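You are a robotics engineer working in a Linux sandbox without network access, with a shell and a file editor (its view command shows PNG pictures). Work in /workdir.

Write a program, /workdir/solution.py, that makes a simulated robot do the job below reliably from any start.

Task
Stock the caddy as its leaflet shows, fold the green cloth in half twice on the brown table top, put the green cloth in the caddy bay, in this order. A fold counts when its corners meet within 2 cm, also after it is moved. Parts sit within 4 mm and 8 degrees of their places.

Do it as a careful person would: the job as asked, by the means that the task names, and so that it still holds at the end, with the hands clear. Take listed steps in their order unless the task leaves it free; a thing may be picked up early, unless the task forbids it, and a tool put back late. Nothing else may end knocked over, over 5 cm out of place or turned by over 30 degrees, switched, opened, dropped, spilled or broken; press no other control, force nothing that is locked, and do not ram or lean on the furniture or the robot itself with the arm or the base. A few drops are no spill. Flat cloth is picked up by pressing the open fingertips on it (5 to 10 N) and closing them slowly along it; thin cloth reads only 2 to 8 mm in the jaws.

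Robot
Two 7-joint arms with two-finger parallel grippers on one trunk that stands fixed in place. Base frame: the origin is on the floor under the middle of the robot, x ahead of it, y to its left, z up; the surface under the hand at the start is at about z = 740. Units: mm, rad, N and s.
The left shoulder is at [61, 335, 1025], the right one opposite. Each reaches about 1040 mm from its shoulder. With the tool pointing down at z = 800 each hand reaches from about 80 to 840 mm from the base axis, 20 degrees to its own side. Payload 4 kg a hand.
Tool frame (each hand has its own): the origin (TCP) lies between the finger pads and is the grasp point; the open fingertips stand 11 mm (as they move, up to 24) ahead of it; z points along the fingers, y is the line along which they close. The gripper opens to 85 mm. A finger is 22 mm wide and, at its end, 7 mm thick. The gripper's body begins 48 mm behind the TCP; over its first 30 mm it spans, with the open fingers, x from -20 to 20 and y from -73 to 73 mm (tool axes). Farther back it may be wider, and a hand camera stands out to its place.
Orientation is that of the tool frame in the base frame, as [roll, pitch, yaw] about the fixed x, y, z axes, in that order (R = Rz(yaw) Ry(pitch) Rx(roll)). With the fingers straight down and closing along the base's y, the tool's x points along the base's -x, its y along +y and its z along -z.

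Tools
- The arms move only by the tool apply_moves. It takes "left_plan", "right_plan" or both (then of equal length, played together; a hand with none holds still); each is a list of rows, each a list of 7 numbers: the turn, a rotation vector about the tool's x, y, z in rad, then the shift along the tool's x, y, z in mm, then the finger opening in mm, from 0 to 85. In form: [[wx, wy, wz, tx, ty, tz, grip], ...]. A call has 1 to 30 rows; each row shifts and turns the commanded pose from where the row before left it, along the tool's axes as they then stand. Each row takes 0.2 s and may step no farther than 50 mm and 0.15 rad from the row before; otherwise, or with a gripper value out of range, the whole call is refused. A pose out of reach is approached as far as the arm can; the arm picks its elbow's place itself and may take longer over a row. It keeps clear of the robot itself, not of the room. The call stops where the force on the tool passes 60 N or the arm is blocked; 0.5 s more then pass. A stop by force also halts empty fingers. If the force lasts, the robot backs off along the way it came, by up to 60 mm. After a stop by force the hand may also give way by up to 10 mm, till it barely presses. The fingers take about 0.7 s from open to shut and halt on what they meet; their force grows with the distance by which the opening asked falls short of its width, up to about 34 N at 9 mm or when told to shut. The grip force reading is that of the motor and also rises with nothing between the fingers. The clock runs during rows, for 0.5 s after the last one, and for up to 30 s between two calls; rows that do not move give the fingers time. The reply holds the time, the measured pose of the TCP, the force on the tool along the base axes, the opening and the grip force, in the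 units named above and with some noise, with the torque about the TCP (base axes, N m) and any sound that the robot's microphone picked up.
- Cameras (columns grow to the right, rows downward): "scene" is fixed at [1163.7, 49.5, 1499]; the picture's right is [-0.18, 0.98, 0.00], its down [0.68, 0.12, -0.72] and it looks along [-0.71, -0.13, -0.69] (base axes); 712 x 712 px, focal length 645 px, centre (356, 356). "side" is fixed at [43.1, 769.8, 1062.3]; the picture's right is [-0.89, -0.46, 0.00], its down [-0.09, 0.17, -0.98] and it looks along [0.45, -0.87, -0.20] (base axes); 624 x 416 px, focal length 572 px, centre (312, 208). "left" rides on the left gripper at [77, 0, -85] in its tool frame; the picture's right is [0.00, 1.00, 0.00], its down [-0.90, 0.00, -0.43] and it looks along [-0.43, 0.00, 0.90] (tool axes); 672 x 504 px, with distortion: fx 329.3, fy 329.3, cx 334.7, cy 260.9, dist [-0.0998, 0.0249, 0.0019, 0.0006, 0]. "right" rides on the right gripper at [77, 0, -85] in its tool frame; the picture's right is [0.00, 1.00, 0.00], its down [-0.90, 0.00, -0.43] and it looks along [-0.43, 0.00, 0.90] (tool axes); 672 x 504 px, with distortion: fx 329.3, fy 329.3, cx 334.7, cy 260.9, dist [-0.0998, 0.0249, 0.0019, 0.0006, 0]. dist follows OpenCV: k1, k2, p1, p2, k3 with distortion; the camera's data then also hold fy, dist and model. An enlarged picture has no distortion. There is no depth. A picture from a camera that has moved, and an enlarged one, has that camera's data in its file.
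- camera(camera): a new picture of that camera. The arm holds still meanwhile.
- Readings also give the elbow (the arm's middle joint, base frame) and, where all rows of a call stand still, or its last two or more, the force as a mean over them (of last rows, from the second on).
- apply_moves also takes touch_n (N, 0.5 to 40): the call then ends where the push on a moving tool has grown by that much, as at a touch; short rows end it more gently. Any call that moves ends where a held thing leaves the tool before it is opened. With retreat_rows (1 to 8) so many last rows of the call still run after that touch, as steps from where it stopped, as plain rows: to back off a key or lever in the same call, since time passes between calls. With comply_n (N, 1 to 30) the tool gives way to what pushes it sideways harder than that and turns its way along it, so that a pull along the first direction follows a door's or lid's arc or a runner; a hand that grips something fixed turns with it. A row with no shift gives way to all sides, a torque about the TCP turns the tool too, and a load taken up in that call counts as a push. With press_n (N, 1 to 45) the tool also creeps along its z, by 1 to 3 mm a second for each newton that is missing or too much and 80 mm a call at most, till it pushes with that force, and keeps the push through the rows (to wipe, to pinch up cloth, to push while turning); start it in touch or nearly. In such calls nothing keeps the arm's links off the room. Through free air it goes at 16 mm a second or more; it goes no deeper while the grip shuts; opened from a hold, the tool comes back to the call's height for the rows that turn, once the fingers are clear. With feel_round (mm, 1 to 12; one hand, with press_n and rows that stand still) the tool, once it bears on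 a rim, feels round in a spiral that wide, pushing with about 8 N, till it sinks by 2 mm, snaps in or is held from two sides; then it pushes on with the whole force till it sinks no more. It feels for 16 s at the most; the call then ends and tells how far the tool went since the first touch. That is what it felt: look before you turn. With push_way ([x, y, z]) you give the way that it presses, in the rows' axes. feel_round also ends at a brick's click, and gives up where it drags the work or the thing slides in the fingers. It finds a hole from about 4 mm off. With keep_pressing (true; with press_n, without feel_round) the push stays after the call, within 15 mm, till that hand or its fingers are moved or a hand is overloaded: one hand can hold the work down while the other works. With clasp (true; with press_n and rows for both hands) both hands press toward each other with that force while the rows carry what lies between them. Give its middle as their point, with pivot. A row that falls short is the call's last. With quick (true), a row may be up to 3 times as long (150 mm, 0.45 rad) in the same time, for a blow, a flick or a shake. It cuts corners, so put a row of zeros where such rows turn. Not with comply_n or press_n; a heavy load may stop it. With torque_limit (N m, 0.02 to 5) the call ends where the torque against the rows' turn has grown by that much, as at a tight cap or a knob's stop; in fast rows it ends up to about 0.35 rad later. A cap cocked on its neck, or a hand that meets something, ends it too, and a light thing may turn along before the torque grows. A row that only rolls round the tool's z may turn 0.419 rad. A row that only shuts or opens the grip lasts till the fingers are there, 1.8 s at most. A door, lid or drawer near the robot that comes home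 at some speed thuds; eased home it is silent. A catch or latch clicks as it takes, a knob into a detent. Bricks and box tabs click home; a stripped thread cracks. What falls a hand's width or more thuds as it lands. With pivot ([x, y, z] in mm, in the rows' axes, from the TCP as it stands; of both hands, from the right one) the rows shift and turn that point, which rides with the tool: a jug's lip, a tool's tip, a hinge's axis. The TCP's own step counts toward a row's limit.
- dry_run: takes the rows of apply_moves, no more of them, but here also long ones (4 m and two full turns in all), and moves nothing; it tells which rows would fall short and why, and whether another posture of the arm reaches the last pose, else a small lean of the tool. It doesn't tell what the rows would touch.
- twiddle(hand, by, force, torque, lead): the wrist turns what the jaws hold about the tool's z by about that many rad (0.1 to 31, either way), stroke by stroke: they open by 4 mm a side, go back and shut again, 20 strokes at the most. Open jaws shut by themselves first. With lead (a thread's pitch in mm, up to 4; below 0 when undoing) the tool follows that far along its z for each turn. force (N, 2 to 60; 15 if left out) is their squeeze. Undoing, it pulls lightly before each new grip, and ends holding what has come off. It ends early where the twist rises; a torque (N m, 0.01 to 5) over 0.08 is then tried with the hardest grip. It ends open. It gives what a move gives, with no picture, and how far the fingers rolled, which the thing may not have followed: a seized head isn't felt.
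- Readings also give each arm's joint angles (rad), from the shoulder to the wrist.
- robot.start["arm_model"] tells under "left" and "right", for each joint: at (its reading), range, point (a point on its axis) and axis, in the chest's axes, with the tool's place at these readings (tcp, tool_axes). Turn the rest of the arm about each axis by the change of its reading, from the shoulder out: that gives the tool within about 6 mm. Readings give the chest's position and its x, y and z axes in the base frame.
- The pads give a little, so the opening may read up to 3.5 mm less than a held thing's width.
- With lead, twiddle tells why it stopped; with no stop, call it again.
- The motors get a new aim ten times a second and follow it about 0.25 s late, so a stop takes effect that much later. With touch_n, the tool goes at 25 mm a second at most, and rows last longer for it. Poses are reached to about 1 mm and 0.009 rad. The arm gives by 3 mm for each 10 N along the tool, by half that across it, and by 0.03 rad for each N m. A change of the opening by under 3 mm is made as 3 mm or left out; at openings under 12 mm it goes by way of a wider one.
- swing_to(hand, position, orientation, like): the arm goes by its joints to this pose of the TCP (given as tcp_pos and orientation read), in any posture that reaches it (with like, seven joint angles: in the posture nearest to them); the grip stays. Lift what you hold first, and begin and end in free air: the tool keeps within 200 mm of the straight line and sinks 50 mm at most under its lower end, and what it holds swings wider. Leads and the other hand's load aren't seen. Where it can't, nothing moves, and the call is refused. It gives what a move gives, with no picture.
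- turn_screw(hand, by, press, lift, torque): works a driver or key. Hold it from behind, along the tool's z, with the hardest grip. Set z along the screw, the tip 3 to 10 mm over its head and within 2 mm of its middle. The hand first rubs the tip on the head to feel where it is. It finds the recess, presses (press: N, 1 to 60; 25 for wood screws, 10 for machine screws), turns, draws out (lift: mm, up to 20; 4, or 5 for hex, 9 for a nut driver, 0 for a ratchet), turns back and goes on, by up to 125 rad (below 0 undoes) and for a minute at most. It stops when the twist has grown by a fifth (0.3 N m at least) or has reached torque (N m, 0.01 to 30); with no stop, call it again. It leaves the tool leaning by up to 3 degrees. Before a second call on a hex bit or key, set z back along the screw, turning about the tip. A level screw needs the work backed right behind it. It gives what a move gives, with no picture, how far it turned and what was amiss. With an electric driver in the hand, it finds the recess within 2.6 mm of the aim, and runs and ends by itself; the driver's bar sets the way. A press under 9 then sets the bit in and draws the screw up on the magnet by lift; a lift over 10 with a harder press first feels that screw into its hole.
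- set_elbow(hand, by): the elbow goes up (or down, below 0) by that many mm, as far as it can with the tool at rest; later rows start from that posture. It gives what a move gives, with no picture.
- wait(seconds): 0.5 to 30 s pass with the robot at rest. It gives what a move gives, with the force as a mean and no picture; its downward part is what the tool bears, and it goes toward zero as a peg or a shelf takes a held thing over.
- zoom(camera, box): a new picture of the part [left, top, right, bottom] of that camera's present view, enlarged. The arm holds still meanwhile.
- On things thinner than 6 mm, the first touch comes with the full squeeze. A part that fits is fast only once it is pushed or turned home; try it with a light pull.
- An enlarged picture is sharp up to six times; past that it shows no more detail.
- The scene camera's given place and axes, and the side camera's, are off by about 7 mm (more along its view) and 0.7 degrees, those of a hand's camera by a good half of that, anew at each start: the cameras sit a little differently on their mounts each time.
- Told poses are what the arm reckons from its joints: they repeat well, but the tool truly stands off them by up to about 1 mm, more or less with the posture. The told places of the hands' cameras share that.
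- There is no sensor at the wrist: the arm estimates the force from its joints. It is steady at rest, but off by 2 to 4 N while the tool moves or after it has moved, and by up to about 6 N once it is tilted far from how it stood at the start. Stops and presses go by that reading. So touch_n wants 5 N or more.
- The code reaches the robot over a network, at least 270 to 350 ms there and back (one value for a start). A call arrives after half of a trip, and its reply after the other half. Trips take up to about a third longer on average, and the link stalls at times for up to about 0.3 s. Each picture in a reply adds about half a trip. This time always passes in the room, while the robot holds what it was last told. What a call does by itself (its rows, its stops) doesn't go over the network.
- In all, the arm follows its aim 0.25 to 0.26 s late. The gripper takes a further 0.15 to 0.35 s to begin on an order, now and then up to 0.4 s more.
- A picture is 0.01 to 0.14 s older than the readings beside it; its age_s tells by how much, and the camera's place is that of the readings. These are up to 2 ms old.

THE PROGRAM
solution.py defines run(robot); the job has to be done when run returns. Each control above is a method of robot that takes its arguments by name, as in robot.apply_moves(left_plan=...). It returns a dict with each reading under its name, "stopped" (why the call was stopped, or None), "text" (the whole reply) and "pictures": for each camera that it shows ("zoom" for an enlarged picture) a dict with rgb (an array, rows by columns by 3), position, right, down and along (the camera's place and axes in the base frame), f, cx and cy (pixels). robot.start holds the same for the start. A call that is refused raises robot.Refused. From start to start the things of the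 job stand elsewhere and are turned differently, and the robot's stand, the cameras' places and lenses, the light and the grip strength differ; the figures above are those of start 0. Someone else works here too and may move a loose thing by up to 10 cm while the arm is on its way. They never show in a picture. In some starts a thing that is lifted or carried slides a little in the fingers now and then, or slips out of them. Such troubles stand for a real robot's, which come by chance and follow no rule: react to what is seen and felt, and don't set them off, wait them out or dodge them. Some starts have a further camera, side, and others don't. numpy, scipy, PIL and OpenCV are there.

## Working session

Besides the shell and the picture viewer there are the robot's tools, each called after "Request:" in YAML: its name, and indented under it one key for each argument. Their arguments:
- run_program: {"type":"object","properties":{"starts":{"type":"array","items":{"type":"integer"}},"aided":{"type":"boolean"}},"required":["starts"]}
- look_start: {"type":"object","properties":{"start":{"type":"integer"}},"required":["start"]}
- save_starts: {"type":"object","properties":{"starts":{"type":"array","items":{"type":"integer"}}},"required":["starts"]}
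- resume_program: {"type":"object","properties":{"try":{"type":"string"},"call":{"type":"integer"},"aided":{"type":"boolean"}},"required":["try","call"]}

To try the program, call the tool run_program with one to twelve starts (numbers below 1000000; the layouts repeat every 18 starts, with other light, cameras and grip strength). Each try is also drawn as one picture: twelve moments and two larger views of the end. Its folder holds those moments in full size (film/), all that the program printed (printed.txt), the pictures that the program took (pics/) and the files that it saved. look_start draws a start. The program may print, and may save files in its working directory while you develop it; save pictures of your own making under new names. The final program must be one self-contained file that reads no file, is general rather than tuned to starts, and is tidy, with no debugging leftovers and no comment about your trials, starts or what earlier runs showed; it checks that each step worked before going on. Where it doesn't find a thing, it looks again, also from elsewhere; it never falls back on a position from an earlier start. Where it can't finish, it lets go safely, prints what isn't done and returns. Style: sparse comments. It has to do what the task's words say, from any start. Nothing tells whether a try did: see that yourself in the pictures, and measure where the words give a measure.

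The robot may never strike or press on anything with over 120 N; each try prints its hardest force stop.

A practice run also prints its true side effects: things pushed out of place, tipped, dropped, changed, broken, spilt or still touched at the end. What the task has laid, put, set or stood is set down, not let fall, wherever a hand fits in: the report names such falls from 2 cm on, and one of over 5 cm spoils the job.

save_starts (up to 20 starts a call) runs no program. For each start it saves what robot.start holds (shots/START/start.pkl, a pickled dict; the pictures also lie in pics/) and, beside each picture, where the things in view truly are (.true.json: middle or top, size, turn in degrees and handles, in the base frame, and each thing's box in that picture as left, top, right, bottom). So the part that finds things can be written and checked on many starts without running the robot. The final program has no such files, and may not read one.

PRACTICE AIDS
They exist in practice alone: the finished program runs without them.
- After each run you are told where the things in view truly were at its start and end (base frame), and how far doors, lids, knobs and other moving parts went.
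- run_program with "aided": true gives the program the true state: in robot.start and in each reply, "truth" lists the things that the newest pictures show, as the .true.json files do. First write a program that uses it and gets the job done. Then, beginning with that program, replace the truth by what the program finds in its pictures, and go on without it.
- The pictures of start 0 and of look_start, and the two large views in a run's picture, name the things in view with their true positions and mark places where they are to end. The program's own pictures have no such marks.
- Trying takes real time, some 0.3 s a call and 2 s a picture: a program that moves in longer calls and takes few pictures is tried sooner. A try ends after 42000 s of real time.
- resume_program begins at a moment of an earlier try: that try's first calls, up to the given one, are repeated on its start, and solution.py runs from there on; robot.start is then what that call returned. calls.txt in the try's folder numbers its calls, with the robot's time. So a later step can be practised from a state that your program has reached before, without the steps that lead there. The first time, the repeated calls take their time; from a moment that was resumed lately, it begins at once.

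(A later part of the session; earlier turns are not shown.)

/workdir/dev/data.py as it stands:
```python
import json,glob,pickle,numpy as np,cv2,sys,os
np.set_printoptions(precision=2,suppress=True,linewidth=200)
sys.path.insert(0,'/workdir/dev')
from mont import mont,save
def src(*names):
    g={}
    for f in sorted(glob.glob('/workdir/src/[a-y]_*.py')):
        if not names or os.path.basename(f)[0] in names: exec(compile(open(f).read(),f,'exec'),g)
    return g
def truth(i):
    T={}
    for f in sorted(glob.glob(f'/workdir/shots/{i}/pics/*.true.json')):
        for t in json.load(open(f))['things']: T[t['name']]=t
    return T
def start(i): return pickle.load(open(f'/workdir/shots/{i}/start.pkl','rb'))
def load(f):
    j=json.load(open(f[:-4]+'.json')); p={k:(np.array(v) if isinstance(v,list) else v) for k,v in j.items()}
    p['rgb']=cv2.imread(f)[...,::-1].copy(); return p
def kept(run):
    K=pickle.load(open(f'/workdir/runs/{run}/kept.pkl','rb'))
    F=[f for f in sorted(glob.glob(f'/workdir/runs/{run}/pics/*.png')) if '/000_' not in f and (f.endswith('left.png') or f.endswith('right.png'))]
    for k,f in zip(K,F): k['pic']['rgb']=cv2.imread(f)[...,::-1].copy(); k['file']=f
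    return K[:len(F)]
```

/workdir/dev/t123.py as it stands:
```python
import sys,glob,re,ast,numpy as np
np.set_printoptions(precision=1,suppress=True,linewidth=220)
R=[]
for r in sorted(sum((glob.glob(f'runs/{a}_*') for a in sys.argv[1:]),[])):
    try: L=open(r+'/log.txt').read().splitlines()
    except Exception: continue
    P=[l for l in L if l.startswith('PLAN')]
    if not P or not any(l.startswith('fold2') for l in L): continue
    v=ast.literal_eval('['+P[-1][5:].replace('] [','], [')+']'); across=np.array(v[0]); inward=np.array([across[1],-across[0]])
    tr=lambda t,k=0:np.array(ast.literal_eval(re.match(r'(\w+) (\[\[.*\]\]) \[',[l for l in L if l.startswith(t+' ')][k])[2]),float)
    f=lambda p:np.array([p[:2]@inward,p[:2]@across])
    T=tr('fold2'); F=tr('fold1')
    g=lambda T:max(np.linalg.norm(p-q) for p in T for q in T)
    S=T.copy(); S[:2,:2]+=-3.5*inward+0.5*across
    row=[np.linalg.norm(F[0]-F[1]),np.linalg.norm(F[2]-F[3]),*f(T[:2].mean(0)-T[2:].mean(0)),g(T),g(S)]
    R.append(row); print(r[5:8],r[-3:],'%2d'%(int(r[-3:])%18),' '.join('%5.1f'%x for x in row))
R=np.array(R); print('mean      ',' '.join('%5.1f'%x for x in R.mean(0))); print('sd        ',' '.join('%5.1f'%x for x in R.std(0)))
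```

```bash
cd /workdir; python3 dev/t123.py 059; python3 dev/t111.py 059; grep -h -E "MISHAP|ERR" runs/059_*/log.txt | cut -c1-200; for s in 559 577 595 554; do grep -h -E "taut|^plan" runs/059_start$s/log.txt; done
```

```text
059 552 12  10.7   5.9  -9.9   1.9  12.4  15.9
059 553 13   9.9   7.3  -9.4  -1.6  14.0  17.4
059 554 14   9.6   6.8 -14.0  -4.6  18.2  21.5
059 556 16   9.6   6.8  -9.2   0.4  13.0  16.5
059 557 17  11.0   8.1  -6.5   2.4  10.9  13.8
059 558  0  10.4   5.9  -9.8   4.0  14.2  17.5
059 559  1   7.9   3.7 -12.8   1.1  15.3  18.8
059 562  4   9.5   5.5  -7.9  -4.7  14.3  17.1
059 563  5   9.5   6.8 -10.8   1.3  15.3  18.8
059 572 14   9.0   5.9  -8.8   1.1  12.3  15.8
059 577  1   7.5   3.7 -13.1  -0.5  15.1  18.5
059 595  1   7.3   4.4 -10.3  -5.2  14.0  16.6
mean         9.3   5.9 -10.2  -0.4  14.1  17.4
sd           1.1   1.3   2.1   2.9   1.8   1.9
059 552 12  14.8  15.9  -2.2   8.0  -5.3  14.9   1.0   1.0  -4.2   8.9   2.1  -5.0
059 553 13  12.2  12.2  -2.5   4.3  -5.8  10.7   0.8  -2.1  -6.1   7.8   0.4  -5.1
059 554 14  14.2  14.4  -5.1   5.4  -4.9  13.4  -5.2  -2.6   1.0  13.0   0.8  -3.1
059 556 16  16.2  14.6  -0.6   6.5  -3.2  14.2   1.9  -1.1  -5.5   9.3  -0.3  -6.0
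059 557 17  19.2  16.7  -0.6   7.7  -4.2  16.0   2.9  -0.5  -7.4   9.5  -0.3  -7.1
059 558  0   9.8  14.0  -5.8   3.9 -10.2   9.5  -1.4  -1.7  -8.1   4.9   0.6  -6.3
059 559  1  30.0  15.1  -6.9   6.4  -8.7  12.2  -5.1   0.6   0.2  10.4   3.8  -1.2
059 562  4  16.0  11.7  -0.5   4.6  -2.7  11.4   1.8  -2.2  -6.0   8.8  -1.6  -4.9
059 563  5  20.0  13.1  -4.2   3.8  -7.5  10.7  -0.9  -3.0  -5.5  10.8   1.1  -3.0
059 572 14  12.2  10.8  -1.2   4.3  -4.1  10.0   1.8  -1.4  -5.7   7.2   0.2  -4.1
059 577  1   7.8  14.2  -4.1   7.9  -5.7  13.0  -2.4   2.7  -0.5   9.5   2.9  -0.8
059 595  1  17.2  11.4   1.3   4.8   0.8  11.1   1.7  -1.5  -0.4  10.4   0.5  -2.2
           crease own   u     s  | inner     | outer     | c0-c1     | c3-c2
            15.8  13.7  -2.7   5.6  -5.1  12.3  -0.3  -1.0  -4.0   9.2   0.9  -4.0
             5.5   1.8   2.4   1.5   2.8   2.0   2.6   1.6   3.1   1.9   1.4   1.9
MISHAP the cloth is not where it was
MISHAP the roller sleeve does not go into its seat
MISHAP a move was stopped: stopped in row 5 (right hand): the held thing left the tool; the commanded pose is now the measured one
MISHAP a move was stopped: stopped in row 6 (right hand): the held thing left the tool; the commanded pose is now the measured one
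MISHAP a move was stopped: stopped in row 12 (right hand): the held thing left the tool; the commanded pose is now the measured one
plan 0.0 [568.1 123.8   0. ]
taut [(2.5, array([ 0.5, -2.5,  2.2])), (2.5, array([ 0.3,  0.9, -1.3]))]
plan 0.0 [569.2 122.    0. ]
taut [(2.3, array([-2.5, -0.6,  2.2])), (2.3, array([0.3, 0.3, 0.6]))]
plan 0.0 [568.2 123.5   0. ]
taut [(2.0, array([-1.6, -1.7,  0.2])), (2.4, array([1. , 1.9, 1.2]))]
plan 0.0 [567.4  61.7   0. ]
taut [(2.3, array([-1.9, -0.3,  0.2])), (2.7, array([-0.6,  0.7,  0.3]))]
```

```bash
cd /workdir; for s in 553 572 559; do echo "=== $s"; sed -n '1,/STEP fold the cloth once/p' runs/059_start$s/log.txt | cut -c1-190; done
```

```text
=== 553
STEP find the caddy t 0.0 wall 0
    flat filler [0. 0. 1.] 0.99 1.99
    flat roller [0. 0. 1.] 0.79 1.45
    flat stain  [0. 0. 1.] 0.64 1.01
   spot [0. 0. 1.] filler pic 2 err [-1.6  1.2  0. ] tilt 0 t 26.1
   spot [0. 0. 1.] roller pic 2 err [2.6 6.5 0. ] tilt 0 t 26.1
   spot [0. 0. 1.] stain  pic 2 err [-1.4  1.2  0. ] tilt 0 t 26.1
STEP seat the filler tub t 26.1 wall 68
  grasp merit 85 {np.float64(-0.6): 15, np.float64(-0.45): 21, np.float64(-0.3): 21, np.float64(-0.15): 14, np.float64(0.0): 8, np.float64(0.15): 14, np.float64(0.3): 21, np.float64(0.45): 1
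  caddy None
  caddy None
   measure 0.98 0.99 filler pic 3 err [-1.2  0.5  0. ] tilt 0 t 30.9
   measure 0.98 0.99 filler pic 4 err [-1.2  0.7  0. ] tilt 0 t 33.5
grip filler tub 48.4 23.9 tilt 0.0 yaw 4.45
   measure 0.94 0.83 filler pic 5 err [-0.1  0.7  0. ] tilt 0 t 40.2
  route 9 48 48 48 48 48 48 48 48 48 48
  in hand [ 0.6 -0.   2.2] [-0.7  0.8 -0. ] 0.87 48.1
   held filler pic 6 err [ 1.2 -0.6  1.6] tilt 5 t 46.5
  caddy [ 0.2 -0.9  0. ]
STOP stopped in row 4 (right hand): the force on the tool changed by as much as was asked; the commanded pose now lies on the row's line, as far along as the tool got
  down True [ 0.3  0.6 16.9] [ 0.7 -1.  -1.8]
STOP stopped in row 3 (right hand): it sank and bears again, or is held from two sides; the commanded pose is now the measured one
  felt [0.7 1.5 5.7]
  caddy [-5.6  5.8  0. ]
   sits 0.90 [ 6.6 -4.3  8. ] filler pic 7 err [ 3.3 -2.8  3. ] tilt 13 t 60.0
  caddy [-0.3  0.9  0. ]
    flat filler [0. 0. 1.] 0.89 1.89
    lean filler 1.12 1.5 [0.3 0.1 1. ]
    flat roller [0. 0. 1.] 0.83 1.09
    flat stain  [0. 0. 1.] 0.66 1.4
   spot [0.3 0.1 1. ] filler pic 10 err [-1.7 -2.2  1.9] tilt 13 t 73.4
   spot [0. 0. 1.] roller pic 10 err [5.2 6.4 0. ] tilt 0 t 73.4
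   spot [0. 0. 1.] stain  pic 10 err [-1.1  0.7  0. ] tilt 0 t 73.4
  caddy [ 0.8 -0.2  0. ]
   sits 1.00 [ 6.2 -3.7  7.3] filler pic 11 err [ 9.6 -0.5  1.4] tilt 13 t 84.1
  grasp merit 46 {}
  caddy [-0.4  0.   0. ]
   measure 1.00 0.98 filler pic 12 err [-0.7 -2.8  1.9] tilt 13 t 86.3
   measure 0.78 0.96 filler pic 13 err [-0.4 -2.6  1.9] tilt 13 t 88.2
grip filler tub 48.8 32.1 tilt 0.0 yaw 3.32
   measure 0.54 0.93 filler pic 14 err [-1.1 -4.   2.9] tilt 12 t 94.5
  route 53 53 53 53 53 52 52 51 51 50 48
STOP stopped in row 7 (right hand): the force on the tool changed by as much as was asked; the commanded pose now lies on the row's line, as far along as the tool got
  caddy [-0.1 -1.6  0. ]
    flat filler [0. 0. 1.] 0.94 1.91
    flat roller [0. 0. 1.] 0.77 1.25
    flat stain  [-0.6  0.8  0. ] 0.26 0.4
    lean stain  0 0.0 [ 0.3 -0.2  0.9]
   spot [0. 0. 1.] filler pic 17 err [-0.4  0.8  0. ] tilt 0 t 118.8
   spot [0. 0. 1.] roller pic 17 err [-0.4  8.7  0. ] tilt 0 t 118.8
   spot None stain  pic 17 err None tilt 0 t 118.8
  grasp merit 90 {np.float64(-0.6): 15, np.float64(-0.45): 21, np.float64(-0.3): 21, np.float64(-0.15): 14, np.float64(0.0): 8, np.float64(0.15): 14, np.float64(0.3): 21, np.float64(0.45): 1
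  caddy [-0.1 -0.2  0. ]
   measure 1.00 0.95 filler pic 18 err [-0.7  0.3  0. ] tilt 0 t 126.1
   measure 0.98 0.97 filler pic 19 err [-0.5  0.2  0. ] tilt 0 t 128.0
grip filler tub 48.8 32.7 tilt 0.0 yaw 3.14
   measure 0.97 0.98 filler pic 20 err [-0.6  0.8  0. ] tilt 0 t 134.6
  route 48 48 48 48 48 48 48 48 48 48 48
  in hand [ 0.  -0.  -0.2] [ 0.1 -0.1 -0. ] 0.94 48.8
   held filler pic 21 err [-0.5 -0.   0. ] tilt 0 t 138.8
  caddy [ 0.3 -0.5  0. ]
  down False [ 0.2 -0.2  0.3] [ 0.   1.9 -2.3]
  caddy [0.3 0.1 0. ]
   sits 0.97 [ 0.1 -0.3  0.1] filler pic 22 err [-0.8 -0.4  0.1] tilt 0 t 145.0
STEP seat the roller sleeve t 145.0 wall 477
  grasp merit 90 {np.float64(-0.6): 16, np.float64(-0.45): 16, np.float64(-0.3): 16, np.float64(-0.15): 16, np.float64(0.0): 16, np.float64(0.15): 16, np.float64(0.3): 16, np.float64(0.45): 
  caddy [-0.4  2.7  0. ]
   measure 0.55 0.79 roller pic 23 err [0.1 1.3 0. ] tilt 0 t 148.9
   measure 0.50 0.80 roller pic 24 err [0.2 1.2 0. ] tilt 0 t 150.7
grip roller sleeve 34.7 39.8 tilt 0.0 yaw 3.4
   measure 0.36 0.80 roller pic 25 err [0.1 1.1 0. ] tilt 0 t 157.7
  route 9 9 9 47 48 48 48 48 48 85 85
  in hand [16.1 -0.  15.1] [-11.2   0.6  -1.2] 0.66 33.1
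   held roller pic 26 err [-12.7   1.3  19.4] tilt 1 t 162.4
  caddy [-8.1 -6.8  0. ]
  route 85 85 85 85 85 85 85 85 85 85 85
  in hand [24.8  0.1 14.8] [-16.8   0.7  -2.4] 0.67 33.1
   held roller pic 27 err [-16.7   0.9  18.8] tilt 8 t 167.5
  caddy [-3.5 -2.1  0. ]
STOP stopped in row 10 (right hand): the force on the tool changed by as much as was asked; the commanded pose now lies on the row's line, as far along as the tool got
  down True [-1.3 -0.4 23.7] [1.5 1.2 0.8]
  felt [ 0.6 -2.3 22.2]
  route 85 85 85 85 85 85 85 85 85 85 85
  in hand [ 23.8  -0.1 -21.1] [-20.3   0.7  -3.7] 0.45 33.1
   held roller pic 28 err [-22.1   2.   15.2] tilt 20 t 194.1
  caddy [-0.3  5.9  0. ]
STOP stopped in row 11 (right hand): the force on the tool changed by as much as was asked; the commanded pose now lies on the row's line, as far along as the tool got
  down True [ 0.6 -0.1 22.8] [ 3.6  0.3 -0.9]
  felt [-0.  -0.3 22.1]
  route 85 85 85 85 85 85 85 85 85 85 85
  in hand [27.7  0.  -7.4] [-23.5   0.7  -5.1] 0.43 33.1
   held roller pic 29 err [-21.    0.9  15.5] tilt 18 t 220.5
  caddy [-3.6  4.2  0. ]
STOP stopped in row 11 (right hand): the force on the tool changed by as much as was asked; the commanded pose now lies on the row's line, as far along as the tool got
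  down True [ 1.1 -0.1 21.9] [ 3.9  0.3 -1.8]
  felt [ 0.1 -0.8 21. ]
MISHAP the roller sleeve does not go into its seat
  route 85 85 85 48 48 48 48 48 48 48 48
STOP stopped in row 3 (right hand): the force on the tool changed by as much as was asked; the commanded pose now lies on the row's line, as far along as the tool got
  caddy [-3.6  5.7  0. ]
    flat roller [0. 0. 1.] 0.83 1.64
    flat stain  [-0.8  0.6  0. ] 0.26 0.48
    lean stain  0 0.0 [ 0.4 -0.4  0.8]
   spot [0. 0. 1.] roller pic 33 err [-0.6  0.3  0. ] tilt 0 t 268.2
   spot None stain  pic 33 err None tilt 0 t 268.2
  grasp merit 90 {np.float64(-0.6): 16, np.float64(-0.45): 16, np.float64(-0.3): 16, np.float64(-0.15): 16, np.float64(0.0): 16, np.float64(0.15): 16, np.float64(0.3): 16, np.float64(0.45): 
  caddy [ 0.5 -0.3  0. ]
   measure 0.62 0.82 roller pic 34 err [0.7 0.5 0. ] tilt 0 t 276.8
   measure 0.50 0.83 roller pic 35 err [0.9 0.1 0. ] tilt 0 t 278.6
grip roller sleeve 34.7 40.0 tilt 0.0 yaw 3.14
   measure 0.33 0.86 roller pic 36 err [0.7 0.7 0. ] tilt 0 t 285.7
  route 48 48 48 48 48 48 48 85 85 85 85
  in hand [ 0.5 -0.  -0.3] [-0.1  0.   0. ] 0.95 34.7
   held roller pic 37 err [ 0.   0.4 -0.1] tilt 1 t 290.1
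  caddy [-0.1 -0.   0. ]
  down False [-0.2 -0.2 -0.1] [ 1.1  1.3 -0.6]
  caddy [0.2 0.3 0. ]
   sits 0.92 [ 0.1 -0.7 -0.1] roller pic 38 err [ 0.1 -0.5 -0.1] tilt 0 t 298.3
STEP seat the stain bottle t 298.3 wall 1181
  grasp merit 89 {np.float64(-0.6): 20, np.float64(-0.45): 19, np.float64(-0.3): 19, np.float64(-0.15): 19, np.float64(0.0): 19, np.float64(0.15): 19, np.float64(0.3): 19, np.float64(0.45): 
  caddy [-0.6  1.9  0. ]
   measure 0.88 0.74 stain  pic 39 err [-0.7  1.   0. ] tilt 0 t 302.4
   measure 0.97 0.66 stain  pic 40 err [-0.6  0.7  0. ] tilt 0 t 304.5
grip stain bottle 28.8 31.8 tilt 0.0 yaw 4.19
   measure 1.00 0.50 stain  pic 41 err [-0.7  0.1  0. ] tilt 0 t 311.5
  route 23 48 48 48 48 48 48 48 48 48 48
  in hand [-0.1  0.   0.2] [0. 0. 0.] 1.0 28.8
   held stain  pic 42 err [-0.7  1.   0.1] tilt 1 t 316.0
  caddy [ 0.5 -1.9  0. ]
  down False [ 0.5  0.  -0.2] [ 2.5  1.9 -0.5]
  caddy [-0.1  0.3  0. ]
   sits 0.97 [ 0.6 -2.4 -4.2] stain  pic 43 err [-0.3 -1.5 -4.2] tilt 0 t 322.4
STEP fold the cloth once t 322.4 wall 1266
=== 572
STEP find the caddy t 0.0 wall 0
    flat filler [0. 0. 1.] 0.96 1.8
    flat roller [0. 0. 1.] 0.77 1.08
    flat stain  [0. 0. 1.] 0.66 1.63
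   spot [0. 0. 1.] filler pic 2 err [-0.3  0.8  0. ] tilt 0 t 26.6
   spot [0. 0. 1.] roller pic 2 err [6.1 3.2 0. ] tilt 0 t 26.6
   spot [0. 0. 1.] stain  pic 2 err [-0.5  0.8  0. ] tilt 0 t 26.6
STEP seat the filler tub t 26.6 wall 68
  grasp merit 89 {np.float64(-0.6): 20, np.float64(-0.45): 17, np.float64(-0.3): 21, np.float64(-0.15): 14, np.float64(0.0): 8, np.float64(0.15): 14, np.float64(0.3): 21, np.float64(0.45): 1
  caddy [-0.4  0.1  0. ]
   measure 1.00 0.98 filler pic 3 err [-0.3  0.4  0. ] tilt 0 t 34.3
   measure 0.97 0.98 filler pic 4 err [-0.4  0.3  0. ] tilt 0 t 36.2
grip filler tub 48.4 18.2 tilt 0.0 yaw 4.19
   measure 0.92 0.96 filler pic 5 err [-1.1  0.6  0. ] tilt 0 t 42.1
  route 8 47 47 47 47 47 48 48 48 48 48
  in hand [-0.8 -0.   5. ] [-0.1  0.1 -0. ] 0.95 48.0
   held filler pic 6 err [-1.1  0.  -0.6] tilt 4 t 48.1
  caddy [0.1 0.  0. ]
  route 48 48 48 48 48 48 48 48 48 48 48
  in hand [-0.9 -0.   0.8] [ 0.3 -0.3 -0. ] 0.95 48.0
   held filler pic 7 err [-0.9  0.5 -0.8] tilt 4 t 52.1
  caddy [ 0.2 -0.2  0. ]
STOP stopped in row 5 (right hand): the force on the tool changed by as much as was asked; the commanded pose now lies on the row's line, as far along as the tool got
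  down True [ 0.5  0.5 13.6] [-0.2 -1.2 -0.7]
STOP stopped in row 3 (right hand): it sank and bears again, or is held from two sides; the commanded pose is now the measured one
  felt [-2.1 -1.2 -0.3]
  caddy [-0.2 -0.2  0. ]
   sits 0.95 [-0.5 -0.6  0. ] filler pic 8 err [-0.6  0.7  0. ] tilt 0 t 65.2
STEP seat the roller sleeve t 65.2 wall 207
  grasp merit 79 {np.float64(-0.6): 16, np.float64(-0.45): 16, np.float64(0.6): 16, np.float64(0.45): 16}
  caddy None
  caddy None
   measure 0.78 0.89 roller pic 9 err [0.2 0.1 0. ] tilt 0 t 69.4
   measure 0.80 0.87 roller pic 10 err [0.1 0.5 0. ] tilt 0 t 71.7
grip roller sleeve 34.8 30.0 tilt 0.45 yaw 3.4
   measure 0.93 0.84 roller pic 11 err [0.3 0.5 0. ] tilt 0 t 78.6
  route 9 48 48 48 48 48 48 48 48 85 85
  in hand [0.1 0.  0. ] [-0.2  0.   0. ] 0.93 34.8
   held roller pic 12 err [ 0.6  0.8 -0.2] tilt 0 t 83.3
  caddy [0.2 0.  0. ]
  down False [-0.6 -0.   0.9] [-2.1 -0.6 -2. ]
  caddy [0.1 0.3 0. ]
   sits 0.87 [-0.4 -0.3  1.6] roller pic 13 err [0.9 0.2 1.6] tilt 0 t 91.6
STEP seat the stain bottle t 91.6 wall 307
  grasp merit 89 {np.float64(-0.6): 20, np.float64(-0.45): 19, np.float64(-0.3): 19, np.float64(-0.15): 19, np.float64(0.0): 19, np.float64(0.15): 19, np.float64(0.3): 19, np.float64(0.45): 
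  caddy [-0.3  0.1  0. ]
   measure 0.72 0.76 stain  pic 14 err [-0.6  0.2  0. ] tilt 0 t 95.7
   measure 0.85 0.81 stain  pic 15 err [-0.6  0.4  0. ] tilt 0 t 97.6
grip stain bottle 28.4 23.6 tilt 0.0 yaw 4.45
   measure 0.81 0.62 stain  pic 16 err [-1.2  0.5  0. ] tilt 0 t 105.2
  route 47 48 48 48 48 48 48 48 48 48 48
STOP stopped in row 12 (right hand): the held thing left the tool; the commanded pose is now the measured one
MISHAP a move was stopped: stopped in row 12 (right hand): the held thing left the tool; the commanded pose is now the measured one
  caddy [ 0.  -0.5  0. ]
    flat stain  [0. 1. 0.] 0.62 1.55
    lean stain  0.99 1.01 [-0.1  1.   0.1]
   spot [-0.  1.  0.] stain  pic 20 err [-0.4  1.4 -0.5] tilt 90 t 123.2
  grasp merit 19 {}
  caddy [0.1 0.6 0. ]
   measure 0.57 0.71 stain  pic 21 err [ 0.3  0.1 -0.5] tilt 90 t 140.5
   measure 0.48 0.67 stain  pic 22 err [-0.8  0.2 -0.5] tilt 90 t 142.4
grip stain bottle 28.8 24.1 tilt 0.0 yaw 4.76
   measure 0.56 0.44 stain  pic 23 err [-0.3  1.9  0.5] tilt 90 t 148.9
  route 42 42 42 42 42 42 42 42 42 42 42
STOP stopped in row 7 (right hand): the force on the tool changed by as much as was asked; the commanded pose now lies on the row's line, as far along as the tool got
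  caddy [ 0.2 -0.2  0. ]
    flat stain  [-0. -1.  0.] 0.71 1.64
   spot [-0. -1.  0.] stain  pic 26 err [-0.6  1.7 -0.5] tilt 90 t 176.7
  grasp merit 34 {}
  caddy [ 0.  -0.7  0. ]
   measure 0.72 0.79 stain  pic 27 err [-0.4  0.8 -0.5] tilt 90 t 181.4
   measure 0.82 0.80 stain  pic 28 err [-0.3  0.9 -0.5] tilt 90 t 183.3
grip stain bottle 28.8 24.1 tilt 0.95 yaw -1.57
   measure 0.97 0.85 stain  pic 29 err [-1.2  0.9  0.5] tilt 90 t 190.4
  route 34 40 45 49 52 53 53 53 53 52 49
  caddy [-0.1  0.8  0. ]
    flat stain  [0. 0. 1.] 0.8 1.8
   spot [0. 0. 1.] stain  pic 32 err [-0.1  0.5  0. ] tilt 0 t 215.8
  grasp merit 90 {np.float64(-0.6): 20, np.float64(-0.45): 19, np.float64(-0.3): 19, np.float64(-0.15): 19, np.float64(0.0): 19, np.float64(0.15): 19, np.float64(0.3): 19, np.float64(0.45): 
  caddy [-0.  0.  0.]
   measure 0.80 0.79 stain  pic 33 err [0.2 0.7 0. ] tilt 0 t 221.5
   measure 0.78 0.78 stain  pic 34 err [-0.1  0.3  0. ] tilt 0 t 223.9
grip stain bottle 28.8 23.8 tilt 0.0 yaw 3.14
   measure 0.89 0.81 stain  pic 35 err [-0.2  0.8  0. ] tilt 0 t 232.0
  route 48 48 48 48 48 48 48 48 48 48 48
  in hand [-0.2 -0.  -0.4] [0. 0. 0.] 0.92 28.8
   held stain  pic 36 err [-0.8  0.9 -0.1] tilt 0 t 238.2
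  caddy [ 0.1 -0.9  0. ]
  down False [-0.2  0.   0.2] [-0.6 -0.5  0.1]
  caddy [-0.   0.2  0. ]
   sits 0.98 [ 0.1 -3.3 -5.1] stain  pic 37 err [-0.2 -2.5 -5.1] tilt 0 t 245.4
STEP fold the cloth once t 245.4 wall 834
=== 559
STEP find the caddy t 0.0 wall 0
    flat filler [0. 0. 1.] 0.95 1.92
    flat roller [0. 0. 1.] 0.86 1.47
    flat stain  [0. 0. 1.] 0.8 1.53
   spot [0. 0. 1.] filler pic 2 err [-0.4  1.   0. ] tilt 0 t 26.7
   spot [0. 0. 1.] roller pic 2 err [-0.7  4.8  0. ] tilt 0 t 26.7
   spot [0. 0. 1.] stain  pic 2 err [-0.3  0.5  0. ] tilt 0 t 26.7
STEP seat the filler tub t 26.7 wall 71
  grasp merit 90 {np.float64(-0.6): 20, np.float64(-0.45): 22, np.float64(-0.3): 21, np.float64(-0.15): 14, np.float64(0.0): 8, np.float64(0.15): 14, np.float64(0.3): 21, np.float64(0.45): 1
  caddy [-0.7  1.8  0. ]
   measure 1.00 0.98 filler pic 3 err [-0.7  0.4  0. ] tilt 0 t 33.7
   measure 0.97 0.98 filler pic 4 err [-0.6 -0.   0. ] tilt 0 t 35.5
grip filler tub 48.2 19.0 tilt 0.0 yaw 3.67
   measure 1.00 0.99 filler pic 5 err [-1.3 -1.   0. ] tilt 0 t 41.6
  route 9 9 23 47 48 48 48 48 48 48 48
STOP stopped in row 5 (right hand): the held thing left the tool; the commanded pose is now the measured one
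MISHAP a move was stopped: stopped in row 5 (right hand): the held thing left the tool; the commanded pose is now the measured one
  caddy [ 0.7 -1.5  0. ]
    flat filler [0. 0. 1.] 0.99 1.95
    flat roller [0. 0. 1.] 0.9 1.9
    flat stain  [0. 0. 1.] 0.82 1.43
   spot [0. 0. 1.] filler pic 9 err [-0.9 -0.3  0. ] tilt 0 t 59.0
   spot [0. 0. 1.] roller pic 9 err [-1.1  1.4  0. ] tilt 0 t 59.0
   spot [0. 0. 1.] stain  pic 9 err [-0.3  0.5  0. ] tilt 0 t 59.0
  grasp merit 90 {np.float64(-0.6): 20, np.float64(-0.45): 22, np.float64(-0.3): 21, np.float64(-0.15): 14, np.float64(0.0): 8, np.float64(0.15): 14, np.float64(0.3): 21, np.float64(0.45): 1
  caddy [-0.2 -0.8  0. ]
   measure 0.98 0.98 filler pic 10 err [-1.2 -0.4  0. ] tilt 0 t 65.2
   measure 0.98 0.98 filler pic 11 err [-1.4 -0.6  0. ] tilt 0 t 67.0
grip filler tub 49.0 18.7 tilt 0.0 yaw 3.67
   measure 0.97 0.99 filler pic 12 err [-1.7 -1.1  0. ] tilt 0 t 72.8
  route 9 23 47 47 48 48 48 48 48 48 48
  in hand [0.1 0.  0.5] [-0.3  0.1 -0. ] 0.93 48.2
   held filler pic 13 err [-0.6 -0.1  0.8] tilt 3 t 76.7
  caddy [-0.5 -0.1  0. ]
  down False [-0.3 -0.   2.1] [-0.4 -0.4  2.9]
  caddy [-0.6 -0.2  0. ]
   sits 0.97 [0.2 0.6 0.8] filler pic 14 err [-0.9 -0.3  0.8] tilt 0 t 83.0
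STEP seat the roller sleeve t 83.0 wall 256
  grasp merit 86 {np.float64(-0.6): 16, np.float64(-0.45): 16, np.float64(-0.3): 16, np.float64(-0.15): 16, np.float64(0.15): 16, np.float64(0.3): 16, np.float64(0.45): 16, np.float64(0.6): 
  caddy [0.5 2.5 0. ]
   measure 0.88 0.92 roller pic 15 err [-0.4  0.4  0. ] tilt 0 t 87.0
   measure 0.80 0.92 roller pic 16 err [-0.5  0.1  0. ] tilt 0 t 89.4
grip roller sleeve 34.6 25.6 tilt 0.15 yaw 3.67
   measure 0.73 0.92 roller pic 17 err [-1.  -0.5  0. ] tilt 0 t 97.2
  route 9 9 9 48 48 48 48 65 85 85 85
  in hand [ 0.4  0.  -0.2] [-0.2 -0.   0. ] 0.86 34.6
   held roller pic 18 err [-0.3  0.6  0.4] tilt 0 t 101.3
  caddy [-0.3 -2.1  0. ]
  down False [ 0.7 -0.4  0.4] [-0.1  0.5  1.7]
  caddy [0. 0. 0.]
   sits 0.93 [ 0.8 -0.3  0.1] roller pic 19 err [-0.6  0.2  0.1] tilt 0 t 109.2
STEP seat the stain bottle t 109.2 wall 354
  grasp merit 90 {np.float64(-0.6): 20, np.float64(-0.45): 19, np.float64(-0.3): 19, np.float64(-0.15): 19, np.float64(0.0): 19, np.float64(0.15): 19, np.float64(0.3): 19, np.float64(0.45): 
  caddy [-0.2  2.3  0. ]
   measure 0.83 0.84 stain  pic 20 err [-0.6  0.6  0. ] tilt 0 t 112.8
   measure 0.93 0.87 stain  pic 21 err [-0.7  0.3  0. ] tilt 0 t 114.6
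grip stain bottle 28.8 19.6 tilt 0.0 yaw 3.67
   measure 0.94 0.95 stain  pic 22 err [-1.1 -0.8  0. ] tilt 0 t 121.7
  route 9 9 48 48 48 48 48 48 48 52 52
STOP stopped in row 6 (right hand): the held thing left the tool; the commanded pose is now the measured one
MISHAP a move was stopped: stopped in row 6 (right hand): the held thing left the tool; the commanded pose is now the measured one
  caddy [ 1.1 -2.   0. ]
    flat stain  [0. 0. 1.] 0.8 1.26
   spot [0. 0. 1.] stain  pic 26 err [ 0.1 -0.7  0. ] tilt 0 t 138.3
  grasp merit 89 {np.float64(-0.6): 20, np.float64(-0.45): 19, np.float64(-0.3): 19, np.float64(-0.15): 19, np.float64(0.0): 19, np.float64(0.15): 19, np.float64(0.3): 19, np.float64(0.45): 
  caddy [-0.1  0.1  0. ]
   measure 0.90 0.81 stain  pic 27 err [-0.2 -0.3  0. ] tilt 0 t 145.1
   measure 0.92 0.76 stain  pic 28 err [-0.4 -0.4  0. ] tilt 0 t 146.9
grip stain bottle 28.8 20.1 tilt 0.0 yaw 4.45
   measure 0.94 0.47 stain  pic 29 err [-1.  -0.2  0. ] tilt 0 t 154.4
  route 24 48 48 48 48 48 48 48 53 53 53
  in hand [-0.2  0.  -0. ] [0. 0. 0.] 0.94 28.8
   held stain  pic 30 err [-0.2 -0.4  0.3] tilt 1 t 158.9
  caddy [-0.1 -1.   0. ]
  down False [-0.2 -0.8  0.5] [ 0.7  0.9 -0.6]
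  caddy [-0.1  0.6  0. ]
   sits 0.98 [-0.1 -2.8 -3.5] stain  pic 31 err [-0.7 -2.2 -3.5] tilt 0 t 165.2
STEP fold the cloth once t 165.2 wall 546
```

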